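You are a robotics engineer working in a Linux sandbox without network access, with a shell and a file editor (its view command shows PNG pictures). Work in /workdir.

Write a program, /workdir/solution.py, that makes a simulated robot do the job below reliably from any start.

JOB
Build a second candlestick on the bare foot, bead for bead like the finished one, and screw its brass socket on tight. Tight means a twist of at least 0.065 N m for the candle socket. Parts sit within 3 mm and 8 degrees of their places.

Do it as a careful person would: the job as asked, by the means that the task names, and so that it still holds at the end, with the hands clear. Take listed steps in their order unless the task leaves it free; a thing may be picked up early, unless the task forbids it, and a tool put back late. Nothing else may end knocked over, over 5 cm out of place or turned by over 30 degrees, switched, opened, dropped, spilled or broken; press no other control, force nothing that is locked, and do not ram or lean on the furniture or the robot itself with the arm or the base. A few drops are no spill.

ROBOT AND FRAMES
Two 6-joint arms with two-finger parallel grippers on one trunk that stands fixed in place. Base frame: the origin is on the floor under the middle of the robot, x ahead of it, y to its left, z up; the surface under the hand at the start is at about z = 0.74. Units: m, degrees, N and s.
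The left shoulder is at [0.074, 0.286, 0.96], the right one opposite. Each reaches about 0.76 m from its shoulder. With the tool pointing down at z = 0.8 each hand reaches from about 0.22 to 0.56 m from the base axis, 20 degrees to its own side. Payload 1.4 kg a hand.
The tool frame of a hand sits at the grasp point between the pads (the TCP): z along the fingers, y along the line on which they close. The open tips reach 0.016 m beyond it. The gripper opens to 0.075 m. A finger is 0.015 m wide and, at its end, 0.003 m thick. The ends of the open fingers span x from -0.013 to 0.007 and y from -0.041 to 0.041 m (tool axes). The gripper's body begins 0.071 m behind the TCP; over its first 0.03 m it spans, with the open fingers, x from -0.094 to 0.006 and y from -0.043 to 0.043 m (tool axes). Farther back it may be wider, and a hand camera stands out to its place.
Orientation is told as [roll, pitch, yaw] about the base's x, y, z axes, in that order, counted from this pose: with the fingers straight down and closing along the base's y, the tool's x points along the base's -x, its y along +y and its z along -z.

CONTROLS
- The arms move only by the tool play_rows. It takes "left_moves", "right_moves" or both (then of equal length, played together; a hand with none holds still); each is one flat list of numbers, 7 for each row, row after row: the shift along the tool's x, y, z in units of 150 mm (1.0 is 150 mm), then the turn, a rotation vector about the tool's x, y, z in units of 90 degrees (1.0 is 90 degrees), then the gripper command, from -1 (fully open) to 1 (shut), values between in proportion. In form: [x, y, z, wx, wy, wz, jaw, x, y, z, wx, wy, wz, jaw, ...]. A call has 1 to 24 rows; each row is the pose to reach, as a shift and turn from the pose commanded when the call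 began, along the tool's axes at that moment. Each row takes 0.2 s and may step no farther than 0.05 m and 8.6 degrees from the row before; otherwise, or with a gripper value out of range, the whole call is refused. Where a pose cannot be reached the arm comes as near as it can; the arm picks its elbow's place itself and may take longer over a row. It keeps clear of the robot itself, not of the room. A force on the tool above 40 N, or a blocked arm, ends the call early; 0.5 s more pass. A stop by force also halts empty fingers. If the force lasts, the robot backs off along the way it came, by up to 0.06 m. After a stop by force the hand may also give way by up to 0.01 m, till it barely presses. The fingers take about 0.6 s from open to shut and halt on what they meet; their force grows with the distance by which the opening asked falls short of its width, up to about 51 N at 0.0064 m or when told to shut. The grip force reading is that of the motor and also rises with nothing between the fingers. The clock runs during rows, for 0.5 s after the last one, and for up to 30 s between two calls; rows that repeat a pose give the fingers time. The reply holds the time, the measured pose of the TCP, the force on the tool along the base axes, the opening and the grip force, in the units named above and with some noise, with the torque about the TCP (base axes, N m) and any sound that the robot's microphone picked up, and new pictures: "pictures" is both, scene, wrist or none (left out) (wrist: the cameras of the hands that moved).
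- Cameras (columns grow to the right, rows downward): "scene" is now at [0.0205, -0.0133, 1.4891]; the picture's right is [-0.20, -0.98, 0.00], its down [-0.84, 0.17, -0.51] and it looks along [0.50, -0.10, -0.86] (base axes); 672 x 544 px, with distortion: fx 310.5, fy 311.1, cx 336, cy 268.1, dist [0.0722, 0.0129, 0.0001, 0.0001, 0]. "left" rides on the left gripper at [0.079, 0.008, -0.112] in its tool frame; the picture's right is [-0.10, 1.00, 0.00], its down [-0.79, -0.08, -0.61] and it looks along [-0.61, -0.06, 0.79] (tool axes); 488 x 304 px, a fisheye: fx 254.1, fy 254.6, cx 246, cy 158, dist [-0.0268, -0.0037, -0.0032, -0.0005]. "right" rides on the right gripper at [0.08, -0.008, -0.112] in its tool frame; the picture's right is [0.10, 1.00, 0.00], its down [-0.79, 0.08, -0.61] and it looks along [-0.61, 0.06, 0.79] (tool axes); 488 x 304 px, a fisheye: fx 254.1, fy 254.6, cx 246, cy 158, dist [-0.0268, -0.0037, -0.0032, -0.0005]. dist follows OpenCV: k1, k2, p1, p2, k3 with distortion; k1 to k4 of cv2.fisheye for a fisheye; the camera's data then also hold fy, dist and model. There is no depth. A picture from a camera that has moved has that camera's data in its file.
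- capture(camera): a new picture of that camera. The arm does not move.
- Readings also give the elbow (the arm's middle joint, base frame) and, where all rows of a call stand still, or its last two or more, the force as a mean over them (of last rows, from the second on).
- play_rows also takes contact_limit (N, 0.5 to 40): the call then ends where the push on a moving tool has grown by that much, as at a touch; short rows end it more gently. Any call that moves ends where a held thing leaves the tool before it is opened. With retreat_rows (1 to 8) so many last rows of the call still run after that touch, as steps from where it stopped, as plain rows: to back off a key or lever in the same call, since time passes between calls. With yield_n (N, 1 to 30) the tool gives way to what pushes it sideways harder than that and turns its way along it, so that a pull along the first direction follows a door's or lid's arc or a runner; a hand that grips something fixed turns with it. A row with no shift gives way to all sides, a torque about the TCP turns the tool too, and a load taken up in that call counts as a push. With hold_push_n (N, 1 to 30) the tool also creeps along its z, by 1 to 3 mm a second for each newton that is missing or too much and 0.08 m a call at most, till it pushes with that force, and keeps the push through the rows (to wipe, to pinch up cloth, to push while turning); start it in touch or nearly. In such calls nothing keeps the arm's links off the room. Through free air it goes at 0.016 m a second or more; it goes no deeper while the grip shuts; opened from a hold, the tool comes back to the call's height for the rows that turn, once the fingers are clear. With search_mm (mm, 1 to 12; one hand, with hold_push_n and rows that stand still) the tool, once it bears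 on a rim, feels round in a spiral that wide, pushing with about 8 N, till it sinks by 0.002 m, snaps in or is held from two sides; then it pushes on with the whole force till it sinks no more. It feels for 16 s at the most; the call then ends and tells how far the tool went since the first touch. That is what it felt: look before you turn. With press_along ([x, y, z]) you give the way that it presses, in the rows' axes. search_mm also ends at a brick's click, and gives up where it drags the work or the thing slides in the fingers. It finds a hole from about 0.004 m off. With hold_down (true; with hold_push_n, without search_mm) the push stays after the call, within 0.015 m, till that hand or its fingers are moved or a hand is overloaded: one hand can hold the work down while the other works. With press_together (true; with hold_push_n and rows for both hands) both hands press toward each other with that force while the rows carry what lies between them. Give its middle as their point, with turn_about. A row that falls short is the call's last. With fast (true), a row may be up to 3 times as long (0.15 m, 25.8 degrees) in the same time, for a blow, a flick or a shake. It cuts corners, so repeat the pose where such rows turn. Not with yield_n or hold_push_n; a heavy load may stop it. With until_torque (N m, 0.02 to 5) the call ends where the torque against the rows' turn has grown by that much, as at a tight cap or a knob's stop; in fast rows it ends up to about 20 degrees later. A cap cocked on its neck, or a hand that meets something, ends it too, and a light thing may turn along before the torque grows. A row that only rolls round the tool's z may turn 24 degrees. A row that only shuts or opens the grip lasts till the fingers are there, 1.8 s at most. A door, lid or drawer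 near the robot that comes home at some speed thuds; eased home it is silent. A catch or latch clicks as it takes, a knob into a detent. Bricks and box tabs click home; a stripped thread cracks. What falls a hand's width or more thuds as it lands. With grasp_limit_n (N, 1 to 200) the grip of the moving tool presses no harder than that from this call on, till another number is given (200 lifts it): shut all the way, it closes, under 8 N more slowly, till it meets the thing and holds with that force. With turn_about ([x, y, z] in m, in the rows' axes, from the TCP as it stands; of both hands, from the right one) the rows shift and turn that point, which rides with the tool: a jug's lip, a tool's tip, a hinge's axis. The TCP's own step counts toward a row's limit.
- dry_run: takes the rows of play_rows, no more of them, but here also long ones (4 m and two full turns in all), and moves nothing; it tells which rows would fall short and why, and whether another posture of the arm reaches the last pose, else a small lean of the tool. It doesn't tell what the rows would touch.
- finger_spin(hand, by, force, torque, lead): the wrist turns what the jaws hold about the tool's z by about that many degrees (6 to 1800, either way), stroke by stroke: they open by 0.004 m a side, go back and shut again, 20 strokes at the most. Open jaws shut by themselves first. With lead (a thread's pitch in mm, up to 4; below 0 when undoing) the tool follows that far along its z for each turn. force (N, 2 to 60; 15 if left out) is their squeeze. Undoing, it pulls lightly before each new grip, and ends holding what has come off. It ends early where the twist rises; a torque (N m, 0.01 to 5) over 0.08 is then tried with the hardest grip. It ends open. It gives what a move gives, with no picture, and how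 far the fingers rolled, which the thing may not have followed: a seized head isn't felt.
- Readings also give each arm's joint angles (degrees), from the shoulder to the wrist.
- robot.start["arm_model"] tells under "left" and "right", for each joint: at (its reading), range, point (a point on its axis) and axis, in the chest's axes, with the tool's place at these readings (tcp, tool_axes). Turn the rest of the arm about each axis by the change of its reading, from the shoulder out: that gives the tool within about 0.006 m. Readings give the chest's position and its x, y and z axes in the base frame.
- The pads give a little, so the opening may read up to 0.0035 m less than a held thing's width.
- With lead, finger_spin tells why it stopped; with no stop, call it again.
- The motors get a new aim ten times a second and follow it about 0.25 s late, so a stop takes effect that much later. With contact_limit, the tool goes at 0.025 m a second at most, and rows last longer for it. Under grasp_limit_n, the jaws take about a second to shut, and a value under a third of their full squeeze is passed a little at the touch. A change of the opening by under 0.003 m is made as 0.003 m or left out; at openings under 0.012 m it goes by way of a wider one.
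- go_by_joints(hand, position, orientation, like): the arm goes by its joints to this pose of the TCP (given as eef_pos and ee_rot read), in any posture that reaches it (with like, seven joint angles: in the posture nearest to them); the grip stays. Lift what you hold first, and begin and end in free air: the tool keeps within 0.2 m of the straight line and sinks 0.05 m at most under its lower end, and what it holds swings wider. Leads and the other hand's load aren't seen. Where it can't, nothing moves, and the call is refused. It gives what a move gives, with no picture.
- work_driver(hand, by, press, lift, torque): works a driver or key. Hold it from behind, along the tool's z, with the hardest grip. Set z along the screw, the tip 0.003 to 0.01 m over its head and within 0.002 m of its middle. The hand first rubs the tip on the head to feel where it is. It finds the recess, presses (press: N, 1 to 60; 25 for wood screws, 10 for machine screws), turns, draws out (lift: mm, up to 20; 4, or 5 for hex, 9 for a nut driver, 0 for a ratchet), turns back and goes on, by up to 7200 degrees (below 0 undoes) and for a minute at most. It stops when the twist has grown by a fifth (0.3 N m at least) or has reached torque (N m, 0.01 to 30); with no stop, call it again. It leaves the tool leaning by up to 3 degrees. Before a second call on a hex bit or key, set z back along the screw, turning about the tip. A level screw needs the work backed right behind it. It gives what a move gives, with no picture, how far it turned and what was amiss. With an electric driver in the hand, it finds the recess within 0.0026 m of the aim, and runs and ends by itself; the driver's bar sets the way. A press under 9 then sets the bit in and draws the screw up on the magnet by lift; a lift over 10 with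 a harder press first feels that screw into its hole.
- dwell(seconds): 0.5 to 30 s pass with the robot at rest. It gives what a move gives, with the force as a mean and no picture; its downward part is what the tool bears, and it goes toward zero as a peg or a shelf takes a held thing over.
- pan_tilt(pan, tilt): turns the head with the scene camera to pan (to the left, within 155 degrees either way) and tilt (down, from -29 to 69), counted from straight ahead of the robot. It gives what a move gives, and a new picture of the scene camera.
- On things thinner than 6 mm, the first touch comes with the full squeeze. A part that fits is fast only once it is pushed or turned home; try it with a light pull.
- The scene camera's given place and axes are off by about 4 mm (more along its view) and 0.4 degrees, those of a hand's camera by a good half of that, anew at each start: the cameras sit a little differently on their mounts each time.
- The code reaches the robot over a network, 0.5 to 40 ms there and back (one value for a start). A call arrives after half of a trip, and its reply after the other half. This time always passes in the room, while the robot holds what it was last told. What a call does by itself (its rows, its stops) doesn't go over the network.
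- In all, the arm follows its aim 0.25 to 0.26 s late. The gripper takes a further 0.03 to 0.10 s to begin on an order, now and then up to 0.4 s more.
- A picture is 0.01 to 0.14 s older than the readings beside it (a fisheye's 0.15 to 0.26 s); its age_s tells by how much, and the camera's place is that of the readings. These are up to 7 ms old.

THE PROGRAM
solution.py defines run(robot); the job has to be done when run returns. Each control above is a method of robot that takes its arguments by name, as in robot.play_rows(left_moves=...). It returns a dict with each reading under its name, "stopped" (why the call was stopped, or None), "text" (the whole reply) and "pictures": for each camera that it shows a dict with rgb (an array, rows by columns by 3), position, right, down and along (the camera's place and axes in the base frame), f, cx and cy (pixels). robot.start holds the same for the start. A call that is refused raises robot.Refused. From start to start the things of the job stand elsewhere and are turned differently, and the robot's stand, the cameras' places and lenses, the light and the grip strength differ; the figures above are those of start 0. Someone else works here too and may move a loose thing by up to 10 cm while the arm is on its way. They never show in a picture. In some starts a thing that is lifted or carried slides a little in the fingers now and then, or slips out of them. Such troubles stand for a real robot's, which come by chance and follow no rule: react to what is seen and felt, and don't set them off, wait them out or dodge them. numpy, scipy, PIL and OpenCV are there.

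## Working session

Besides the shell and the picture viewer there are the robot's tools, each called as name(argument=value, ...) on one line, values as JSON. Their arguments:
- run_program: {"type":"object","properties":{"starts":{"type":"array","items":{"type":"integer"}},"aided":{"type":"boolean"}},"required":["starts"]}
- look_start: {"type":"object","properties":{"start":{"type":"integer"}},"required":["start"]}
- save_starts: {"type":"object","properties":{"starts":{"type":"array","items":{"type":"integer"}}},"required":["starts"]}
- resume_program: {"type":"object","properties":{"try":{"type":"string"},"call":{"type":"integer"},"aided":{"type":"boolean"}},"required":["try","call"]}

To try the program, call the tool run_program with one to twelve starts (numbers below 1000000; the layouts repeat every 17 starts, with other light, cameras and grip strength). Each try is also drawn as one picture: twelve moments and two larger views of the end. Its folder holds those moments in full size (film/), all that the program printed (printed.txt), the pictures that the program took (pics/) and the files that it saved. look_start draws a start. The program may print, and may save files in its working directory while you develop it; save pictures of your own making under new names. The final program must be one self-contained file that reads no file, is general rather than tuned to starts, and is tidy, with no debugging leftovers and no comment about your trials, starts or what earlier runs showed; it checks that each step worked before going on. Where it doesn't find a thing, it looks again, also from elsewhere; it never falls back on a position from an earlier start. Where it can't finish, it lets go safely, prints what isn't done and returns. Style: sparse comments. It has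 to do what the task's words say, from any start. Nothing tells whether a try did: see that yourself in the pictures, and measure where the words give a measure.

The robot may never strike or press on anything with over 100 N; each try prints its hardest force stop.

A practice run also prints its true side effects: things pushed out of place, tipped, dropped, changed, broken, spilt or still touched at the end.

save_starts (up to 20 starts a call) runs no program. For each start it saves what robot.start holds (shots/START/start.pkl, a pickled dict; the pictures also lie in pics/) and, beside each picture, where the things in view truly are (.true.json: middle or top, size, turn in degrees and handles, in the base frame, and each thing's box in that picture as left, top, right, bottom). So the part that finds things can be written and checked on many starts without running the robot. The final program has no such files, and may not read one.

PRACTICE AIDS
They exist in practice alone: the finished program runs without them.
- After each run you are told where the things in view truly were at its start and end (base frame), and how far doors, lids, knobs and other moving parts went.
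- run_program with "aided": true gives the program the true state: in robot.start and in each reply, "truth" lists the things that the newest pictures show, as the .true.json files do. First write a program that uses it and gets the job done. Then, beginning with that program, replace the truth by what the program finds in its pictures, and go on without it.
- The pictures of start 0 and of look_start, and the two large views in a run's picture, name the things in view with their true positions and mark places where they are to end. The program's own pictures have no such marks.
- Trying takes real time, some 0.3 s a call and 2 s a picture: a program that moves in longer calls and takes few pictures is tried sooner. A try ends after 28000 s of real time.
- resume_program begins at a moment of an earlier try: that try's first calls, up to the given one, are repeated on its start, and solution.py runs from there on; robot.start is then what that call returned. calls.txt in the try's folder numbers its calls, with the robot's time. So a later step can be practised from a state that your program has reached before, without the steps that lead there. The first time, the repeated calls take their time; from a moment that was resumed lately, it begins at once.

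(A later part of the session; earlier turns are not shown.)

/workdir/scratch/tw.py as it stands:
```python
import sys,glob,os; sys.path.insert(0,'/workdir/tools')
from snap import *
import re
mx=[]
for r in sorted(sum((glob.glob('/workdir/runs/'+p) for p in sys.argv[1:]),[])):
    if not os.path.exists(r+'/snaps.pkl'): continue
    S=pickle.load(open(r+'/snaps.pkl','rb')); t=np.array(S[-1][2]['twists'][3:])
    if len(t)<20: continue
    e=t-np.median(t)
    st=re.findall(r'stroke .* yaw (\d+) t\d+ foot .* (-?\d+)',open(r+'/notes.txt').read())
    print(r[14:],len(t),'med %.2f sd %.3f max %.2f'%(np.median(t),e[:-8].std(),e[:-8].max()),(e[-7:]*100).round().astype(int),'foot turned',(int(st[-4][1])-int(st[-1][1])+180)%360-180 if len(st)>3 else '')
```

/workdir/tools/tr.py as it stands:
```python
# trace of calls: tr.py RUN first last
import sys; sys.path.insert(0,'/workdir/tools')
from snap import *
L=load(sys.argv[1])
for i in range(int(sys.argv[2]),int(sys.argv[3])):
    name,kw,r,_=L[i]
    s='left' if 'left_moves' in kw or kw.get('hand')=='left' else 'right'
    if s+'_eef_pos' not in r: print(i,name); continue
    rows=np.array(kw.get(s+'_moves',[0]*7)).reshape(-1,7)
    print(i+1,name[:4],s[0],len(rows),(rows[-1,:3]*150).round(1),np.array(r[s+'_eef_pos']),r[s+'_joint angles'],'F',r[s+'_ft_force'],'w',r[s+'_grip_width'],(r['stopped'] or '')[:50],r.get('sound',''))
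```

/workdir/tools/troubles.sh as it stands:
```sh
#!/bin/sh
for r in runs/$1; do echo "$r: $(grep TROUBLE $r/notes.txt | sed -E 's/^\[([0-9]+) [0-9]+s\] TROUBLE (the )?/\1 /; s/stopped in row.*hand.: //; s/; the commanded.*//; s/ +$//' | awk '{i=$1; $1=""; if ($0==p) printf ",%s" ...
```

run_program(starts=[300,301,302,303,304,305,306,307,308,309,310,311], aided=true)

```text
start 300: the program ran to its end; ended at 1290 s after 524 calls; force stops 0; side effects: none; picture: runs/029_start300/film.png
truly, at the start (base frame, m): candlestick foot middle [0.433, -0.126, 0.834], turned -17.0 degrees; blue round bead middle [0.403, 0.135, 0.764], turned -28.0 degrees; brass spacer bead middle [0.3, 0.255, 0.755], turned 11.0 degrees; red bicone bead middle [0.416, 0.039, 0.762], turned 53.0 degrees; white disc bead middle [0.296, 0.197, 0.756], turned -93.0 degrees; green barrel bead middle [0.295, -0.067, 0.764], turned 109.0 degrees; brass spacer bead middle [0.302, -0.022, 0.755], turned 90.0 degrees; orange round bead middle [0.27, 0.057, 0.761], turned 35.0 degrees; candle socket middle [0.269, 0.141, 0.769], turned -4.0 degrees; finished candlestick middle [0.409, 0.22, 0.848], turned -93.0 degrees; black barrel bead middle [0.352, 0.133, 0.764], turned -93.0 degrees; purple round bead middle [0.274, -0.175, 0.764], turned -93.0 degrees; blue project board middle [0.346, 0.034, 0.745], turned -93.0 degrees
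truly, at the end (base frame, m): candlestick foot middle [0.363, -0.141, 0.834], turned -18.0 degrees; blue round bead middle [0.363, -0.142, 0.786], turned -81.0 degrees; brass spacer bead middle [0.362, -0.141, 0.88], turned -119.0 degrees; red bicone bead middle [0.362, -0.142, 0.823], turned 114.0 degrees; white disc bead middle [0.363, -0.141, 0.841], turned -145.0 degrees; green barrel bead middle [0.362, -0.142, 0.861], turned 149.0 degrees; brass spacer bead middle [0.364, -0.141, 0.805], turned 69.0 degrees; orange round bead middle [0.363, -0.142, 0.897], turned 10.0 degrees; candle socket middle [0.363, -0.141, 0.927], turned 113.0 degrees; finished candlestick middle [0.409, 0.221, 0.848], turned -93.0 degrees; purple round bead middle [0.274, -0.174, 0.764], turned -93.0 degrees; black barrel bead middle [0.352, 0.134, 0.764], turned -93.0 degrees
The candlestick is built and its socket is tight.

start 301: the program ran to its end; ended at 1394 s after 582 calls; force stops 0; side effects: none; picture: runs/029_start301/film.png
truly, at the start (base frame, m): candlestick foot middle [0.432, 0.265, 0.832], turned -82.0 degrees; blue round bead middle [0.423, -0.051, 0.764], turned -143.0 degrees; brass spacer bead middle [0.4, 0.005, 0.751], turned -170.0 degrees; red bicone bead middle [0.435, 0.144, 0.762], turned 42.0 degrees; white disc bead middle [0.472, 0.087, 0.756], turned 102.0 degrees; green barrel bead middle [0.633, 0.052, 0.751], turned -178.0 degrees; brass spacer bead middle [0.51, -0.037, 0.755], turned -13.0 degrees; orange round bead middle [0.615, -0.086, 0.761], turned 162.0 degrees; candle socket middle [0.576, -0.196, 0.769], turned 7.0 degrees; black barrel bead middle [0.517, 0.093, 0.764], turned -92.0 degrees; finished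 candlestick middle [0.572, 0.182, 0.848], turned -92.0 degrees; blue project board middle [0.514, -0.006, 0.745], turned -92.0 degrees; purple round bead middle [0.447, -0.216, 0.764], turned -92.0 degrees
truly, at the end (base frame, m): candlestick foot middle [0.359, 0.274, 0.824], turned -123.0 degrees; blue round bead middle [0.36, 0.273, 0.776], turned 153.0 degrees; brass spacer bead middle [0.36, 0.273, 0.795], turned -180.0 degrees; red bicone bead middle [0.358, 0.273, 0.813], turned 58.0 degrees; white disc bead middle [0.358, 0.273, 0.831], turned 93.0 degrees; green barrel bead middle [0.358, 0.273, 0.851], turned 125.0 degrees; brass spacer bead middle [0.359, 0.273, 0.87], turned 9.0 degrees; orange round bead middle [0.359, 0.273, 0.887], turned -168.0 degrees; candle socket middle [0.359, 0.274, 0.917], turned 136.0 degrees; purple round bead middle [0.447, -0.217, 0.764], turned -92.0 degrees
The candlestick is built and its socket is tight.

start 302: the program ran to its end; ended at 1367 s after 552 calls; force stops 0; side effects: none; picture: runs/029_start302/film.png
truly, at the start (base frame, m): candlestick foot middle [0.394, 0.033, 0.834], turned -2.0 degrees; blue round bead middle [0.267, 0.125, 0.764], turned -78.0 degrees; brass spacer bead middle [0.256, 0.048, 0.75], turned -133.0 degrees; red bicone bead middle [0.477, -0.165, 0.762], turned -8.0 degrees; white disc bead middle [0.287, 0.242, 0.756], turned -87.0 degrees; green barrel bead middle [0.277, -0.206, 0.754], turned -174.0 degrees; brass spacer bead middle [0.277, -0.13, 0.752], turned -138.0 degrees; orange round bead middle [0.317, -0.073, 0.761], turned -101.0 degrees; candle socket middle [0.416, -0.192, 0.769], turned 21.0 degrees; finished candlestick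 middle [0.41, 0.218, 0.848], turned -85.0 degrees; black barrel bead middle [0.366, 0.124, 0.764], turned -85.0 degrees; purple round bead middle [0.333, -0.192, 0.764], turned -85.0 degrees; blue project board middle [0.375, 0.025, 0.745], turned -85.0 degrees
truly, at the end (base frame, m): candlestick foot middle [0.346, -0.362, 0.824], turned -62.0 degrees; blue round bead middle [0.347, -0.362, 0.776], turned 152.0 degrees; brass spacer bead middle [0.347, -0.363, 0.795], turned 124.0 degrees; red bicone bead middle [0.346, -0.362, 0.813], turned -41.0 degrees; white disc bead middle [0.345, -0.362, 0.831], turned -139.0 degrees; green barrel bead middle [0.346, -0.363, 0.851], turned 173.0 degrees; brass spacer bead middle [0.345, -0.362, 0.87], turned -55.0 degrees; orange round bead middle [0.346, -0.363, 0.887], turned -166.0 degrees; candle socket middle [0.346, -0.362, 0.917], turned 35.0 degrees; finished candlestick middle [0.41, 0.218, 0.848], turned -85.0 degrees; purple round bead middle [0.333, -0.192, 0.764], turned -85.0 degrees
The candlestick is built and its socket is tight.

start 303: the program ran to its end; ended at 1458 s after 599 calls; force stops 0; side effects: none; picture: runs/029_start303/film.png
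truly, at the start (base frame, m): candlestick foot middle [0.576, -0.045, 0.834], turned 79.0 degrees; blue round bead middle [0.277, -0.207, 0.757], turned 83.0 degrees; brass spacer bead middle [0.396, 0.109, 0.755], turned 121.0 degrees; red bicone bead middle [0.398, -0.04, 0.762], turned 155.0 degrees; white disc bead middle [0.381, -0.174, 0.756], turned 102.0 degrees; green barrel bead middle [0.475, -0.215, 0.764], turned 85.0 degrees; brass spacer bead middle [0.442, -0.152, 0.755], turned -85.0 degrees; orange round bead middle [0.577, -0.229, 0.761], turned 69.0 degrees; candle socket middle [0.508, -0.161, 0.769], turned -68.0 degrees; purple round bead middle [0.421, -0.284, 0.764], turned -88.0 degrees; black barrel bead middle [0.47, 0.03, 0.764], turned -88.0 degrees; finished candlestick middle [0.518, 0.122, 0.848], turned -88.0 degrees; blue project board middle [0.473, -0.07, 0.745], turned -88.0 degrees
truly, at the end (base frame, m): candlestick foot middle [0.306, 0.211, 0.824], turned 107.0 degrees; blue round bead middle [0.305, 0.211, 0.776], turned -127.0 degrees; brass spacer bead middle [0.306, 0.211, 0.795], turned 146.0 degrees; red bicone bead middle [0.307, 0.212, 0.813], turned -133.0 degrees; white disc bead middle [0.306, 0.212, 0.831], turned -31.0 degrees; green barrel bead middle [0.306, 0.212, 0.851], turned -130.0 degrees; brass spacer bead middle [0.305, 0.211, 0.87], turned -10.0 degrees; orange round bead middle [0.305, 0.212, 0.887], turned 104.0 degrees; candle socket middle [0.306, 0.211, 0.917], turned 56.0 degrees; purple round bead middle [0.421, -0.284, 0.764], turned -88.0 degrees
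The candlestick is built and its socket is tight.

start 304: the program ran to its end; ended at 1715 s after 701 calls; force stops 2, the hardest at 40 N; side effects: none; picture: runs/029_start304/film.png
truly, at the start (base frame, m): candlestick foot middle [0.597, 0.08, 0.834], turned 90.0 degrees; blue round bead middle [0.36, 0.262, 0.754], turned -57.0 degrees; brass spacer bead middle [0.401, 0.137, 0.751], turned 135.0 degrees; red bicone bead middle [0.395, 0.027, 0.752], turned -148.0 degrees; white disc bead middle [0.427, 0.204, 0.756], turned -113.0 degrees; green barrel bead middle [0.608, -0.134, 0.764], turned -14.0 degrees; brass spacer bead middle [0.582, 0.159, 0.755], turned 60.0 degrees; orange round bead middle [0.461, 0.05, 0.761], turned 21.0 degrees; candle socket middle [0.517, -0.134, 0.769], turned -128.0 degrees; finished candlestick middle [0.567, 0.237, 0.848], turned -90.0 degrees; black barrel bead middle [0.515, 0.147, 0.764], turned -90.0 degrees; purple round bead middle [0.455, -0.165, 0.764], turned -90.0 degrees; blue project board middle [0.515, 0.047, 0.745], turned -90.0 degrees
truly, at the end (base frame, m): candlestick foot middle [0.353, -0.229, 0.824], turned 51.0 degrees; blue round bead middle [0.353, -0.229, 0.776], turned -152.0 degrees; brass spacer bead middle [0.353, -0.229, 0.795], turned 139.0 degrees; red bicone bead middle [0.353, -0.229, 0.813], turned -139.0 degrees; white disc bead middle [0.353, -0.229, 0.831], turned -162.0 degrees; green barrel bead middle [0.353, -0.229, 0.85], turned -19.0 degrees; brass spacer bead middle [0.353, -0.229, 0.87], turned 59.0 degrees; orange round bead middle [0.927, -0.217, 0.753], turned 21.0 degrees; candle socket middle [0.517, -0.134, 0.769], turned -128.0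 degrees; purple round bead middle [0.455, -0.165, 0.764], turned -90.0 degrees
Not done: the socket is not tight, and still to go on are orange, socket.

start 305: the program ran to its end; ended at 1248 s after 523 calls; force stops 0; side effects: none; picture: runs/029_start305/film.png
truly, at the start (base frame, m): candlestick foot middle [0.412, -0.091, 0.834], turned -88.0 degrees; blue round bead middle [0.469, -0.272, 0.764], turned 152.0 degrees; brass spacer bead middle [0.256, 0.126, 0.753], turned 50.0 degrees; red bicone bead middle [0.285, -0.214, 0.762], turned -89.0 degrees; white disc bead middle [0.462, 0.008, 0.756], turned 165.0 degrees; green barrel bead middle [0.451, -0.32, 0.764], turned -180.0 degrees; brass spacer bead middle [0.263, -0.262, 0.751], turned 99.0 degrees; orange round bead middle [0.374, -0.3, 0.761], turned 30.0 degrees; candle socket middle [0.404, -0.241, 0.769], turned 18.0 degrees; purple round bead middle [0.318, -0.306, 0.764], turned -88.0 degrees; finished candlestick middle [0.419, 0.099, 0.848], turned -88.0 degrees; black barrel bead middle [0.369, 0.008, 0.764], turned -88.0 degrees; blue project board middle [0.372, -0.092, 0.745], turned -88.0 degrees
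truly, at the end (base frame, m): candlestick foot middle [0.326, -0.104, 0.834], turned -84.0 degrees; blue round bead middle [0.326, -0.104, 0.786], turned 162.0 degrees; brass spacer bead middle [0.327, -0.104, 0.805], turned 100.0 degrees; red bicone bead middle [0.326, -0.103, 0.823], turned -65.0 degrees; white disc bead middle [0.326, -0.104, 0.841], turned 163.0 degrees; green barrel bead middle [0.326, -0.103, 0.861], turned -141.0 degrees; brass spacer bead middle [0.326, -0.104, 0.88], turned 136.0 degrees; candle socket middle [0.326, -0.104, 0.927], turned 113.0 degrees; purple round bead middle [0.317, -0.306, 0.764], turned -88.0 degrees
The candlestick is built and its socket is tight.

start 306: the program ran to its end; ended at 491 s after 196 calls; force stops 0; side effects: none; picture: runs/029_start306/film.png
truly, at the start (base frame, m): candlestick foot middle [0.493, -0.074, 0.834], turned -90.0 degrees; blue round bead middle [0.482, -0.306, 0.764], turned -47.0 degrees; brass spacer bead middle [0.407, -0.034, 0.755], turned 4.0 degrees; red bicone bead middle [0.258, -0.185, 0.752], turned -60.0 degrees; white disc bead middle [0.364, 0.111, 0.756], turned -81.0 degrees; green barrel bead middle [0.299, -0.063, 0.754], turned -167.0 degrees; brass spacer bead middle [0.345, 0.057, 0.755], turned -96.0 degrees; orange round bead middle [0.346, -0.114, 0.761], turned 62.0 degrees; candle socket middle [0.533, -0.222, 0.761], turned 115.0 degrees; blue project board middle [0.418, -0.096, 0.745], turned -92.0 degrees; black barrel bead middle [0.422, 0.004, 0.764], turned -92.0 degrees; purple round bead middle [0.35, -0.305, 0.764], turned -92.0 degrees; finished candlestick middle [0.477, 0.092, 0.848], turned -92.0 degrees
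truly, at the end (base frame, m): candlestick foot middle [0.245, 0.133, 0.824], turned -134.0 degrees; blue round bead middle [0.482, -0.306, 0.764], turned -47.0 degrees; brass spacer bead middle [0.407, -0.035, 0.755], turned 4.0 degrees; red bicone bead middle [0.258, -0.185, 0.752], turned -60.0 degrees; white disc bead middle [0.364, 0.111, 0.756], turned -81.0 degrees; green barrel bead middle [0.299, -0.063, 0.754], turned -167.0 degrees; brass spacer bead middle [0.345, 0.057, 0.755], turned -96.0 degrees; orange round bead middle [0.346, -0.114, 0.761], turned 62.0 degrees; candle socket middle [0.533, -0.222, 0.761], turned 115.0 degrees; purple round bead middle [0.35, -0.305, 0.764], turned -92.0 degrees
Not done: the socket is not tight, and still to go on are blue, spacer, red, white, green, spacer, orange, socket.

start 307: the program ran to its end; ended at 1291 s after 553 calls; force stops 0; side effects: none; picture: runs/029_start307/film.png
truly, at the start (base frame, m): candlestick foot middle [0.313, -0.026, 0.834], turned 1.0 degrees; blue round bead middle [0.253, 0.164, 0.757], turned 36.0 degrees; brass spacer bead middle [0.45, 0.069, 0.755], turned -16.0 degrees; red bicone bead middle [0.417, -0.187, 0.762], turned -47.0 degrees; white disc bead middle [0.362, 0.063, 0.756], turned -144.0 degrees; green barrel bead middle [0.423, -0.037, 0.764], turned 72.0 degrees; brass spacer bead middle [0.311, 0.301, 0.751], turned 162.0 degrees; orange round bead middle [0.297, -0.143, 0.751], turned -169.0 degrees; candle socket middle [0.483, -0.105, 0.769], turned -60.0 degrees; finished candlestick middle [0.467, 0.237, 0.848], turned -90.0 degrees; purple round bead middle [0.355, -0.165, 0.764], turned -90.0 degrees; black barrel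 bead middle [0.415, 0.147, 0.764], turned -90.0 degrees; blue project board middle [0.415, 0.047, 0.745], turned -90.0 degrees
truly, at the end (base frame, m): candlestick foot middle [0.313, -0.328, 0.824], turned -60.0 degrees; blue round bead middle [0.313, -0.328, 0.776], turned -4.0 degrees; brass spacer bead middle [0.314, -0.328, 0.87], turned 40.0 degrees; red bicone bead middle [0.312, -0.328, 0.813], turned -91.0 degrees; white disc bead middle [0.313, -0.329, 0.831], turned 109.0 degrees; green barrel bead middle [0.314, -0.328, 0.851], turned 29.0 degrees; brass spacer bead middle [0.314, -0.329, 0.795], turned -72.0 degrees; orange round bead middle [0.313, -0.329, 0.887], turned -180.0 degrees; candle socket middle [0.313, -0.328, 0.917], turned -32.0 degrees; finished candlestick middle [0.467, 0.237, 0.848], turned -90.0 degrees; purple round bead middle [0.355, -0.165, 0.764], turned -90.0 degrees
The candlestick is built and its socket is tight.

start 308: the program ran to its end; ended at 1457 s after 606 calls; force stops 0; side effects: none; picture: runs/029_start308/film.png
truly, at the start (base frame, m): candlestick foot middle [0.589, 0.094, 0.834], turned -16.0 degrees; blue round bead middle [0.403, 0.119, 0.764], turned -103.0 degrees; brass spacer bead middle [0.396, 0.27, 0.755], turned 162.0 degrees; red bicone bead middle [0.499, -0.002, 0.762], turned 14.0 degrees; white disc bead middle [0.633, -0.002, 0.746], turned -108.0 degrees; green barrel bead middle [0.541, -0.24, 0.754], turned 163.0 degrees; brass spacer bead middle [0.398, 0.039, 0.755], turned 113.0 degrees; orange round bead middle [0.458, 0.274, 0.761], turned 119.0 degrees; candle socket middle [0.419, -0.077, 0.769], turned -94.0 degrees; purple round bead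 middle [0.447, -0.16, 0.764], turned -88.0 degrees; black barrel bead middle [0.498, 0.154, 0.764], turned -88.0 degrees; finished candlestick middle [0.548, 0.245, 0.848], turned -88.0 degrees; blue project board middle [0.501, 0.054, 0.745], turned -88.0 degrees
truly, at the end (base frame, m): candlestick foot middle [0.364, -0.248, 0.824], turned -60.0 degrees; blue round bead middle [0.364, -0.247, 0.776], turned -148.0 degrees; brass spacer bead middle [0.364, -0.249, 0.795], turned 44.0 degrees; red bicone bead middle [0.364, -0.249, 0.813], turned -62.0 degrees; white disc bead middle [0.364, -0.249, 0.831], turned -119.0 degrees; green barrel bead middle [0.364, -0.248, 0.851], turned -139.0 degrees; brass spacer bead middle [0.364, -0.248, 0.87], turned 132.0 degrees; orange round bead middle [0.363, -0.249, 0.887], turned -60.0 degrees; candle socket middle [0.364, -0.248, 0.917], turned -62.0 degrees
The candlestick is built and its socket is tight.

start 309: the program ran to its end; ended at 1783 s after 717 calls; force stops 0; side effects: none; picture: runs/029_start309/film.png
truly, at the start (base frame, m): candlestick foot middle [0.461, -0.05, 0.834], turned 165.0 degrees; blue round bead middle [0.233, -0.268, 0.757], turned -100.0 degrees; brass spacer bead middle [0.368, -0.059, 0.755], turned -177.0 degrees; red bicone bead middle [0.465, -0.197, 0.762], turned -150.0 degrees; white disc bead middle [0.255, 0.069, 0.754], turned -178.0 degrees; green barrel bead middle [0.483, -0.138, 0.754], turned 37.0 degrees; brass spacer bead middle [0.252, -0.175, 0.751], turned 41.0 degrees; orange round bead middle [0.228, 0.166, 0.753], turned 152.0 degrees; candle socket middle [0.291, -0.058, 0.769], turned -152.0 degrees; finished candlestick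 middle [0.417, 0.137, 0.848], turned -90.0 degrees; black barrel bead middle [0.365, 0.047, 0.764], turned -90.0 degrees; purple round bead middle [0.305, -0.265, 0.764], turned -90.0 degrees; blue project board middle [0.365, -0.053, 0.745], turned -90.0 degrees
truly, at the end (base frame, m): candlestick foot middle [0.312, 0.278, 0.824], turned -165.0 degrees; blue round bead middle [0.312, 0.278, 0.776], turned 143.0 degrees; brass spacer bead middle [0.313, 0.278, 0.87], turned 168.0 degrees; red bicone bead middle [0.313, 0.278, 0.813], turned 74.0 degrees; white disc bead middle [0.313, 0.278, 0.831], turned -95.0 degrees; green barrel bead middle [0.312, 0.278, 0.851], turned 146.0 degrees; brass spacer bead middle [0.313, 0.277, 0.795], turned 106.0 degrees; orange round bead middle [0.313, 0.278, 0.887], turned 140.0 degrees; candle socket middle [0.312, 0.278, 0.917], turned -60.0 degrees; purple round bead middle [0.305, -0.265, 0.764], turned -90.0 degrees
The candlestick is built and its socket is tight.

start 310: the program ran to its end; ended at 1468 s after 607 calls; force stops 0; side effects: none; picture: runs/029_start310/film.png
truly, at the start (base frame, m): candlestick foot middle [0.504, 0.039, 0.834], turned -90.0 degrees; blue round bead middle [0.518, -0.078, 0.764], turned 4.0 degrees; brass spacer bead middle [0.405, 0.139, 0.755], turned -90.0 degrees; red bicone bead middle [0.551, 0.125, 0.762], turned -78.0 degrees; white disc bead middle [0.353, 0.252, 0.753], turned -29.0 degrees; green barrel bead middle [0.386, -0.011, 0.764], turned 38.0 degrees; brass spacer bead middle [0.421, 0.205, 0.755], turned 85.0 degrees; orange round bead middle [0.346, 0.106, 0.751], turned 103.0 degrees; candle socket middle [0.523, -0.199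, 0.769], turned -104.0 degrees; black barrel bead middle [0.465, 0.139, 0.764], turned -90.0 degrees; finished candlestick middle [0.517, 0.229, 0.848], turned -90.0 degrees; blue project board middle [0.464, 0.039, 0.745], turned -90.0 degrees; purple round bead middle [0.404, -0.173, 0.764], turned -90.0 degrees
truly, at the end (base frame, m): candlestick foot middle [0.296, -0.234, 0.824], turned -93.0 degrees; blue round bead middle [0.296, -0.235, 0.776], turned 68.0 degrees; brass spacer bead middle [0.297, -0.234, 0.795], turned 112.0 degrees; red bicone bead middle [0.296, -0.235, 0.813], turned -152.0 degrees; white disc bead middle [0.295, -0.235, 0.831], turned -29.0 degrees; green barrel bead middle [0.295, -0.235, 0.851], turned 17.0 degrees; brass spacer bead middle [0.296, -0.235, 0.87], turned 114.0 degrees; orange round bead middle [0.296, -0.235, 0.887], turned -63.0 degrees; candle socket middle [0.296, -0.234, 0.917], turned 142.0 degrees; purple round bead middle [0.404, -0.173, 0.764], turned -90.0 degrees; finished candlestick middle [0.517, 0.229, 0.848], turned -90.0 degrees
The candlestick is built and its socket is tight.

start 311: the program ran to its end; ended at 1468 s after 613 calls; force stops 0; side effects: none; picture: runs/029_start311/film.png
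truly, at the start (base frame, m): candlestick foot middle [0.563, -0.009, 0.834], turned -87.0 degrees; blue round bead middle [0.409, -0.131, 0.756], turned 141.0 degrees; brass spacer bead middle [0.445, 0.243, 0.751], turned 70.0 degrees; red bicone bead middle [0.612, 0.081, 0.762], turned -87.0 degrees; white disc bead middle [0.403, 0.138, 0.753], turned 85.0 degrees; green barrel bead middle [0.478, -0.018, 0.764], turned -140.0 degrees; brass spacer bead middle [0.554, 0.08, 0.755], turned -84.0 degrees; orange round bead middle [0.471, 0.191, 0.761], turned 69.0 degrees; candle socket middle [0.566, -0.256, 0.769], turned -93.0 degrees; purple round bead middle [0.476, -0.227, 0.764], turned -87.0 degrees
truly, at the end (base frame, m): candlestick foot middle [0.38, -0.372, 0.824], turned -117.0 degrees; blue round bead middle [0.38, -0.373, 0.776], turned 89.0 degrees; brass spacer bead middle [0.379, -0.373, 0.795], turned -123.0 degrees; red bicone bead middle [0.38, -0.373, 0.813], turned 177.0 degrees; white disc bead middle [0.38, -0.373, 0.831], turned 38.0 degrees; green barrel bead middle [0.379, -0.372, 0.851], turned -98.0 degrees; brass spacer bead middle [0.381, -0.372, 0.87], turned -151.0 degrees; orange round bead middle [0.38, -0.372, 0.887], turned -29.0 degrees; candle socket middle [0.38, -0.372, 0.917], turned -145.0 degrees; purple round bead middle [0.476, -0.227, 0.764], turned -87.0 degrees
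The candlestick is built and its socket is tight.
```

```bash
cd /workdir; tools/troubles.sh '029*'; python3 scratch/tw.py '029*'; sed -n '1,45p' runs/029_start306/notes.txt | cut -c1-170 | tail -32
```

```text
runs/029_start300: 
runs/029_start301: 
runs/029_start302: 
runs/029_start303:  | right arm was stopped: the arm was blocked @77
runs/029_start304:  | right arm was stopped: the force on the tool passed its limit at 40 N (the readings are from after the stop) @371,393 | orange part is not on the rod @432 | orange part is not to be seen @454,476,500,521,544,566,590,613,634,655,677,702
runs/029_start305: 
runs/029_start306:  | right arm was stopped: the held thing left the tool @75 | a foot is not where it was seen @82,90,99,107,113,120,127,134,140,148 | right arm was stopped: the held thing left the tool @168 | a foot is not where it was seen @197
runs/029_start307: 
runs/029_start308:  | red part is not where it was seen @195
runs/029_start309: 
runs/029_start310: 
runs/029_start311:  | a foot is not where it was seen @84 | left arm was stopped: the held thing left the tool @303 | right arm was stopped: the held thing left the tool @335
029_start300 113 med 0.07 sd 0.021 max 0.08 [ 0 -1  1  5  4 13 23] foot turned 2
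029_start301 112 med 0.07 sd 0.020 max 0.05 [ 2  0 -1  2  6 15 20] foot turned 11
029_start302 112 med 0.06 sd 0.020 max 0.04 [ 0 -1  4 -2  7 17 27] foot turned 2
029_start303 112 med 0.07 sd 0.019 max 0.05 [-2 -3  0  3 12 14 19] foot turned 4
029_start305 112 med 0.08 sd 0.021 max 0.04 [-2  1  1  1  8 12 17] foot turned 1
029_start307 115 med 0.06 sd 0.020 max 0.05 [ 1  2  7  9 12 25 21] foot turned 8
029_start308 113 med 0.06 sd 0.020 max 0.05 [-1  0  4 11  3 18 22] foot turned 4
029_start309 112 med 0.07 sd 0.021 max 0.05 [ 0 -1 -3  2  4 14 13] foot turned 5
029_start310 122 med 0.06 sd 0.021 max 0.06 [-1  1  2  7  8 14 13] foot turned 5
029_start311 112 med 0.06 sd 0.020 max 0.07 [ 2  0  0  2 11 17 18] foot turned 1
[90 218s] stand [0.407 0.002 0.837] 3.7344 0.2304 vs [ 27.5 -14.8  -7.7] t24
[90 218s] TROUBLE a foot is not where it was seen 
[99 241s] stand [0.408 0.001 0.834] 5.567 0.2327 vs [ 29.  -15.6 -10.8] t24
[99 241s] TROUBLE a foot is not where it was seen 
[107 262s] stand [0.419 0.01  0.834] 8.2234 0.1685 vs [ 40.4  -7.1 -10.7] t24
[107 262s] TROUBLE a foot is not where it was seen 
[113 280s] stand [0.404 0.001 0.841] 5.5225 0.2228 vs [ 25.  -15.6  -4.3] t24
[113 280s] TROUBLE a foot is not where it was seen 
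[120 298s] stand [0.413 0.002 0.838] 2.9836 0.1668 vs [ 34.4 -15.3  -6.6] t24
[120 298s] TROUBLE a foot is not where it was seen 
[127 315s] stand [ 0.408 -0.012  0.833] 13.3155 0.1827 vs [ 29.3 -29.3 -11.7] t24
[127 315s] TROUBLE a foot is not where it was seen 
[134 334s] stand [ 0.412 -0.002  0.841] 5.4491 0.2241 vs [ 33.2 -19.5  -4.4] t24
[134 334s] TROUBLE a foot is not where it was seen 
[140 351s] stand [0.409 0.005 0.838] 3.0457 0.1635 vs [ 16.1 -36.5  -8.4] t27
[140 351s] TROUBLE a foot is not where it was seen 
[148 370s] stand [0.409 0.039 0.845] 17.4978 0.1928 vs [25.2  7.1 -0.3] t22
[148 370s] TROUBLE a foot is not where it was seen 
[155 386s] stand [0.386 0.03  0.847] 20.5711 0.6905 vs [ 1.9 -1.6  1.7] t22
[155 386s] grip foot right 30 False 0.039 0.7222 7.337
[161 404s] hover [2.5 2.2 0.1] 0.8357
[162 407s] homing [-1.7 -1.3 -1.1] [ 0.1 -0.  -0.3  0.1 -0.1  0.2]
[164 409s] homing [-0.2  0.4 -1.4] [ 0.1 -0.  -0.3  0.5  0.2  0.1]
[164 409s] at grip [ 0.2 -0.4  1.4]
[165 411s] closed 0.0051 0.005 51.2
[168 416s] TROUBLE the right arm was stopped: stopped in row 11 (right hand): the held thing left the tool; the commanded pose is now the measured one 
[176 436s] stand [0.398 0.031 0.84 ] 7.1498 0.738 vs [-1.8 -1.7  0.6] t7
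[176 436s] grip foot left 30 False 0.029 0.8931 7.2618
[179 442s] hover [ 0.767 -0.101  0.   ] 0.8561
[180 445s] homing [0.643 0.314 0.827] [-0.1  0.2 -0.1  0.2 -0.2 -0. ]
[180 445s] at grip [-0.643 -0.314 -0.827]
[181 447s] closed 0.0051 0.005 50.9
```

View /workdir/runs/029_start306/film.png

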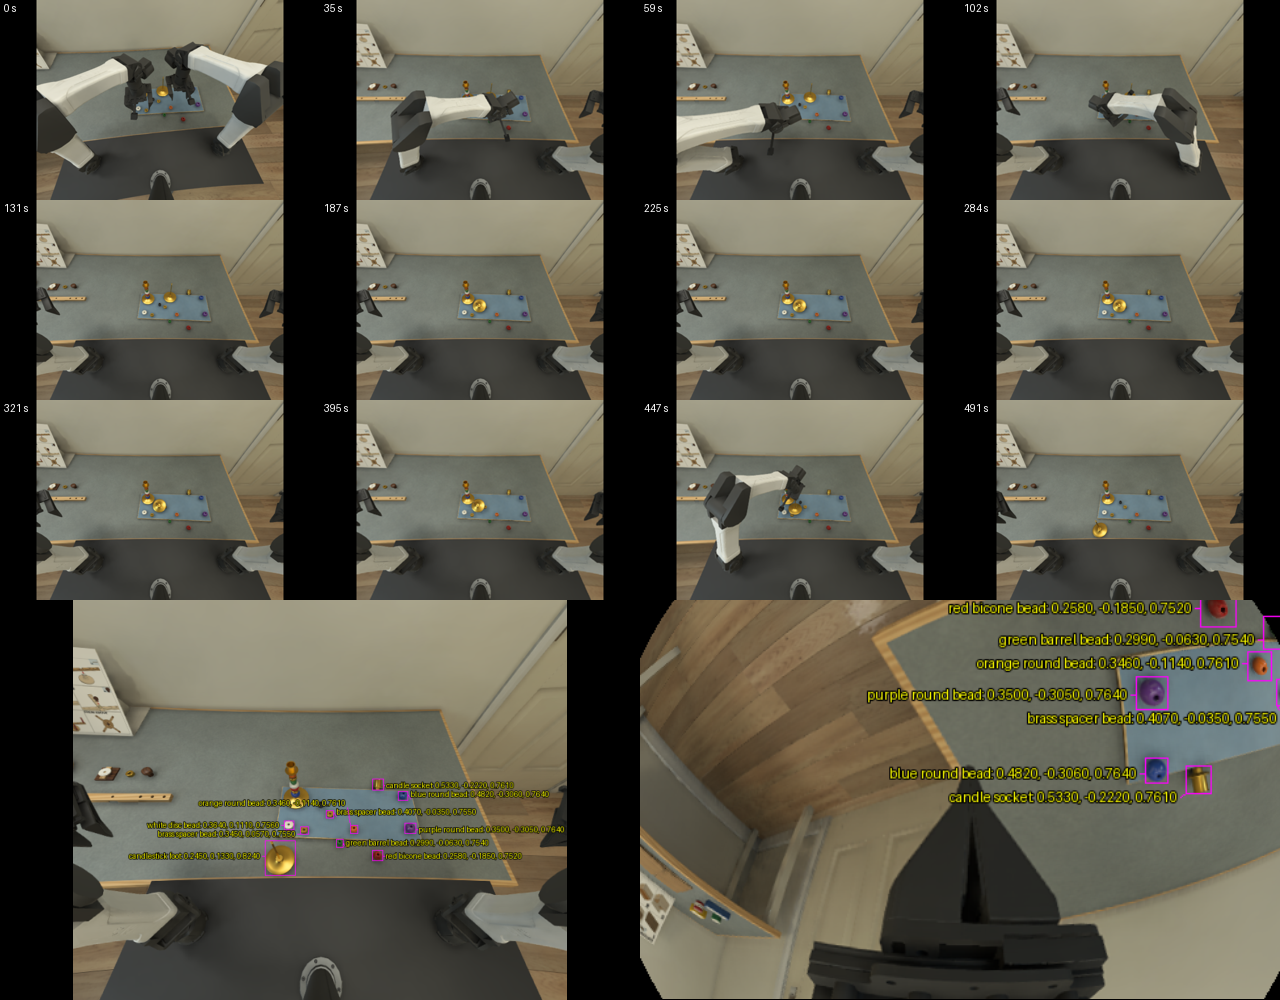

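```bash
cd /workdir && sed -n '/^\[34[0-9] /,/^\[436 /p' runs/029_start304/notes.txt | cut -c1-170 | grep -v "homing\|] rod"; python3 tools/tr.py 029_start304 362 374 | cut -c1-200; grep -B6 -A4 "TROUBLE" runs/029_start303/notes.txt | cut -c1-160; python3 tools/tr.py 029_start303 72 79 | cut -c1-200
```

```text
[341 780s] held [ 0.6 -0.1 11.3] 3.2128 -0.0042 [0.72, 0.82] 0.0248 vs [-4.5  2.6 -0.4] t4
[341 780s] miss [-0.   0.1 -3.7] true [ 0.   0.  -4.5] t4/0
[343 783s] held [ 0.6 -0.1 11.3] 3.2128 -0.0042 [0.74, 0.72] 0.0248 vs [-5.1  3.7 -0.3] t1
[343 783s] dipped [ 0.1 -0.  13.3] true [ 0.   0.  12.5] t1/0
[344 786s] lowered true [ 0.   0.  40.5] t3/0
[350 798s] shown [0.75  0.727 0.5   1.    0.679 1.   ]
[355 811s] examined orange 1 [0.512 0.071 0.761] 0.0011 0.7925 vs [-3.7  4.5 -0. ] t0
[355 811s] grip orange right 20 False 0.05 0.787 1.9208
[360 828s] hover [5.1 3.5 0.2] 0.8343
[371 843s] TROUBLE the right arm was stopped: stopped in row 3 (right hand): the force on the tool passed its limit at 40 N (the readings are from after the stop); the co
[376 856s] examined orange 1 [0.513 0.072 0.761] 0.0007 0.7566 vs [-3.3  4.8  0. ] t0
[376 856s] grip orange right 20 False 0.05 0.8364 1.916
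[382 874s] hover [4.  3.  0.2] 0.8498
[393 890s] TROUBLE the right arm was stopped: stopped in row 3 (right hand): the force on the tool passed its limit at 40 N (the readings are from after the stop); the co
[399 904s] examined orange 1 [0.513 0.071 0.761] 0.0014 0.8122 vs [-3.4  4.4 -0. ] t0
[399 904s] grip orange right 20 False 0.05 0.8028 1.919
[405 922s] hover [4.1 3.  0.2] 0.7437
[407 926s] at grip [ 0.098  0.265 -0.593]
[408 930s] closed 0.0244 0.026 14.6
[410 933s] held [ 1.5 -0.1  8.1] 20.1716 -0.0007 [0.18, 0.22] 0.0244 vs [-6.4  0.3  1.9] t2
[413 940s] held [-1.8 -0.2  0. ] 23.7478 -0.0453 [0.12, 0.38] 0.0244 vs [-17.5   0.1   7.7] t0
[415 944s] held [-1.8 -0.2  0. ] 23.7478 -0.0453 [0.35, 0.19] 0.0244 vs [-16.6   1.    6.5] t3
[415 944s] miss [ 3.8  2.  -6.1] true [-8.  0. -0.] t3/0
[419 948s] held [-1.8 -0.2  0. ] 23.7478 -0.0453 [0.36, 0.33] 0.0244 vs [-16.5   1.1   6.1] t4
[419 948s] miss [ 0.3  0.2 -6.6] true [-11.  -2.  -1.] t4/0
[421 951s] held [-1.8 -0.2  0. ] 23.7478 -0.0453 [0.4, 0.43] 0.0244 vs [-16.1   0.8   6.2] t2
[421 951s] dipped [-3.5 -0.9 11.2] true [-15.  -3.  17.] t2/0
[422 954s] lowered true [-16.  -3.  31.] t5/0
[428 966s] shown [0.75  0.818 0.417 1.    0.821 0.909 0.   ]
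[430 971s] shown [0.714 0.818 0.542 1.    0.786 1.    0.   ]
[432 976s] shown [0.714 0.818 0.625 1.    0.893 0.727 0.   ]
[432 976s] TROUBLE the orange part is not on the rod 
[436 986s] searched [0.646 0.279 0.834] ['socket', 'purple', 'black']
363 play r 3 [-13.2   3.8 -13.9] [0.505 0.081 0.77 ] [39.9, 75.9, 0.0, 31.8, 48.0, 87.7, 0.5] F [7.3, 6.7, 1.4] w 0.0511  
364 play r 3 [9.7 1.5 5.6] [0.516 0.092 0.786] [39.9, 74.5, 0.0, 32.0, 45.2, 87.3, 0.5] F [-8.9, -7.9, 0.4] w 0.0511  
365 play r 3 [  0.8  -3.4 -12.8] [0.514 0.09  0.788] [39.9, 74.6, 0.0, 31.2, 46.6, 87.4, 0.4] F [1.1, 1.1, 0.5] w 0.0511  
366 play r 3 [-1.7 -1.5 21.3] [0.518 0.091 0.787] [39.8, 75.8, 0.0, 29.0, 47.0, 87.5, 0.4] F [0.8, 1.8, 1.5] w 0.0508 stopped in row 3 (right hand): the force on the to 
367 go_b r 1 [0 0 0] [0.515 0.089 0.784] [39.8, 75.4, 0.0, 30.4, 46.8, 87.5, 0.4] F [-6.1, -4.8, -0.6] w 0.0511  
368 go_b l 1 [0 0 0] [0.223 0.484 1.004] [-47.3, -6.5, 0.0, 104.4, 71.1, 87.2, -17.0] F [0.2, -0.1, 1.1] w 0.0478  
369 play r 3 [ 1.6  1.6 -1.6] [0.511 0.088 0.779] [39.9, 75.8, 0.0, 30.3, 47.5, 87.6, 0.4] F [7.2, 5.7, 1.0] w 0.0508  
370 play r 4 [0. 0. 0.] [0.513 0.089 0.784] [39.9, 74.8, 0.0, 31.6, 46.5, 87.5, 0.4] F [-0.7, -0.6, -0.4] w 0.0511  
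371 play r 11 [ -8.   -3.9 -62. ] [0.5   0.074 0.83 ] [39.7, 64.4, 0.0, 41.6, 47.6, 87.5, 0.3] F [8.9, 7.3, -0.6] w 0.0511  
372 play r 24 [ 430.6 -220.1 -413.5] [ 0.224 -0.479  1.004] [-46.5, -6.8, 0.0, 104.8, 71.5, 87.2, -16.3] F [3.5, -2.0, 2.5] w 0.0511  
372 capture
374 play l 24 [  -1.3 -530.5  204.7] [0.516 0.056 0.801] [28.6, 47.4, 0.0, 80.8, 24.1, 94.2, 10.7] F [-5.7, 2.9, 0.2] w 0.0478  
[65 155s] homing [-1.5 -0.1 -0.6] [-0.  -0.  -0.2 -0.  -0.   0. ]
[68 158s] homing [ 3.6  0.1 -1.1] [-0.  -0.1  0.2  0.8 -0.1  0. ]
[71 162s] homing [ 0.396  0.654 -0.486] [ 0.1 -0.1  0.2 -0.  -0.   0. ]
[71 162s] at grip [-0.396 -0.654  0.486]
[72 164s] closed 0.0052 0.005 52.5
[74 168s] held [13.   0.  28.4] 28.9878 -0.0015 [0.92, 0.94] 0.0052 vs [-2.7 -3.3  0.6] t1
[77 176s] TROUBLE the right arm was stopped: stopped in row 24 (right hand): the arm was blocked; the commanded pose is now the measured one 
[78 177s] held [14.2  0.1 28. ] 34.0953 -0.0025 [0.92, 0.93] 0.0052 vs [ 0.3 -1.8  0.4] t21
[80 184s] set down 2.6574 [0.308 0.206 0.855] 0.0
[81 185s] held [14.2  0.1 28. ] 34.0953 -0.0025 [0.88, 0.88] 0.0052 vs [-0.  -0.6  0.5] t2
[82 189s] down [-2.2  1.  -0.2] vs [-0.4 -0.2 -1.2] t1
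73 play r 16 [-54.6   4.1 -52.1] [ 0.568 -0.042  0.925] [26.2, 51.5, 0.0, 46.1, 49.8, 88.5, 2.8] F [-11.4, -6.3, -9.3] w 0.0052  
74 play r 1 [0. 0. 0.] [ 0.568 -0.042  0.925] [26.2, 51.5, 0.0, 46.1, 49.8, 88.5, 2.8] F [-11.0, -5.9, -8.6] w 0.0052  
75 play r 24 [-193.6  205.1 -206. ] [0.524 0.151 1.068] [45.7, 47.1, 0.0, 39.0, 31.1, 94.0, -7.8] F [-3.5, -3.6, -6.8] w 0.0052 stopped in row 24 (right hand): the arm was blocke 
76 go_b r 1 [0 0 0] [0.519 0.145 1.035] [45.7, 48.6, 0.0, 39.8, 34.3, 93.9, -7.7] F [3.1, 2.8, -3.5] w 0.0052  
77 go_b l 1 [0 0 0] [0.22  0.479 1.002] [-47.4, -7.0, 0.0, 105.2, 71.6, 86.8, -17.0] F [1.1, 0.2, 0.8] w 0.0751  
78 play r 1 [0. 0. 0.] [0.52  0.146 1.033] [45.7, 48.7, 0.0, 40.3, 33.7, 93.9, -7.7] F [4.6, 4.6, -3.2] w 0.0052  
79 play r 24 [ 81.1 222.2 -64.9] [0.305 0.217 0.928] [63.7, 44.9, 0.0, 59.4, 37.5, 87.7, 2.7] F [3.2, 7.4, -7.3] w 0.0052  
```

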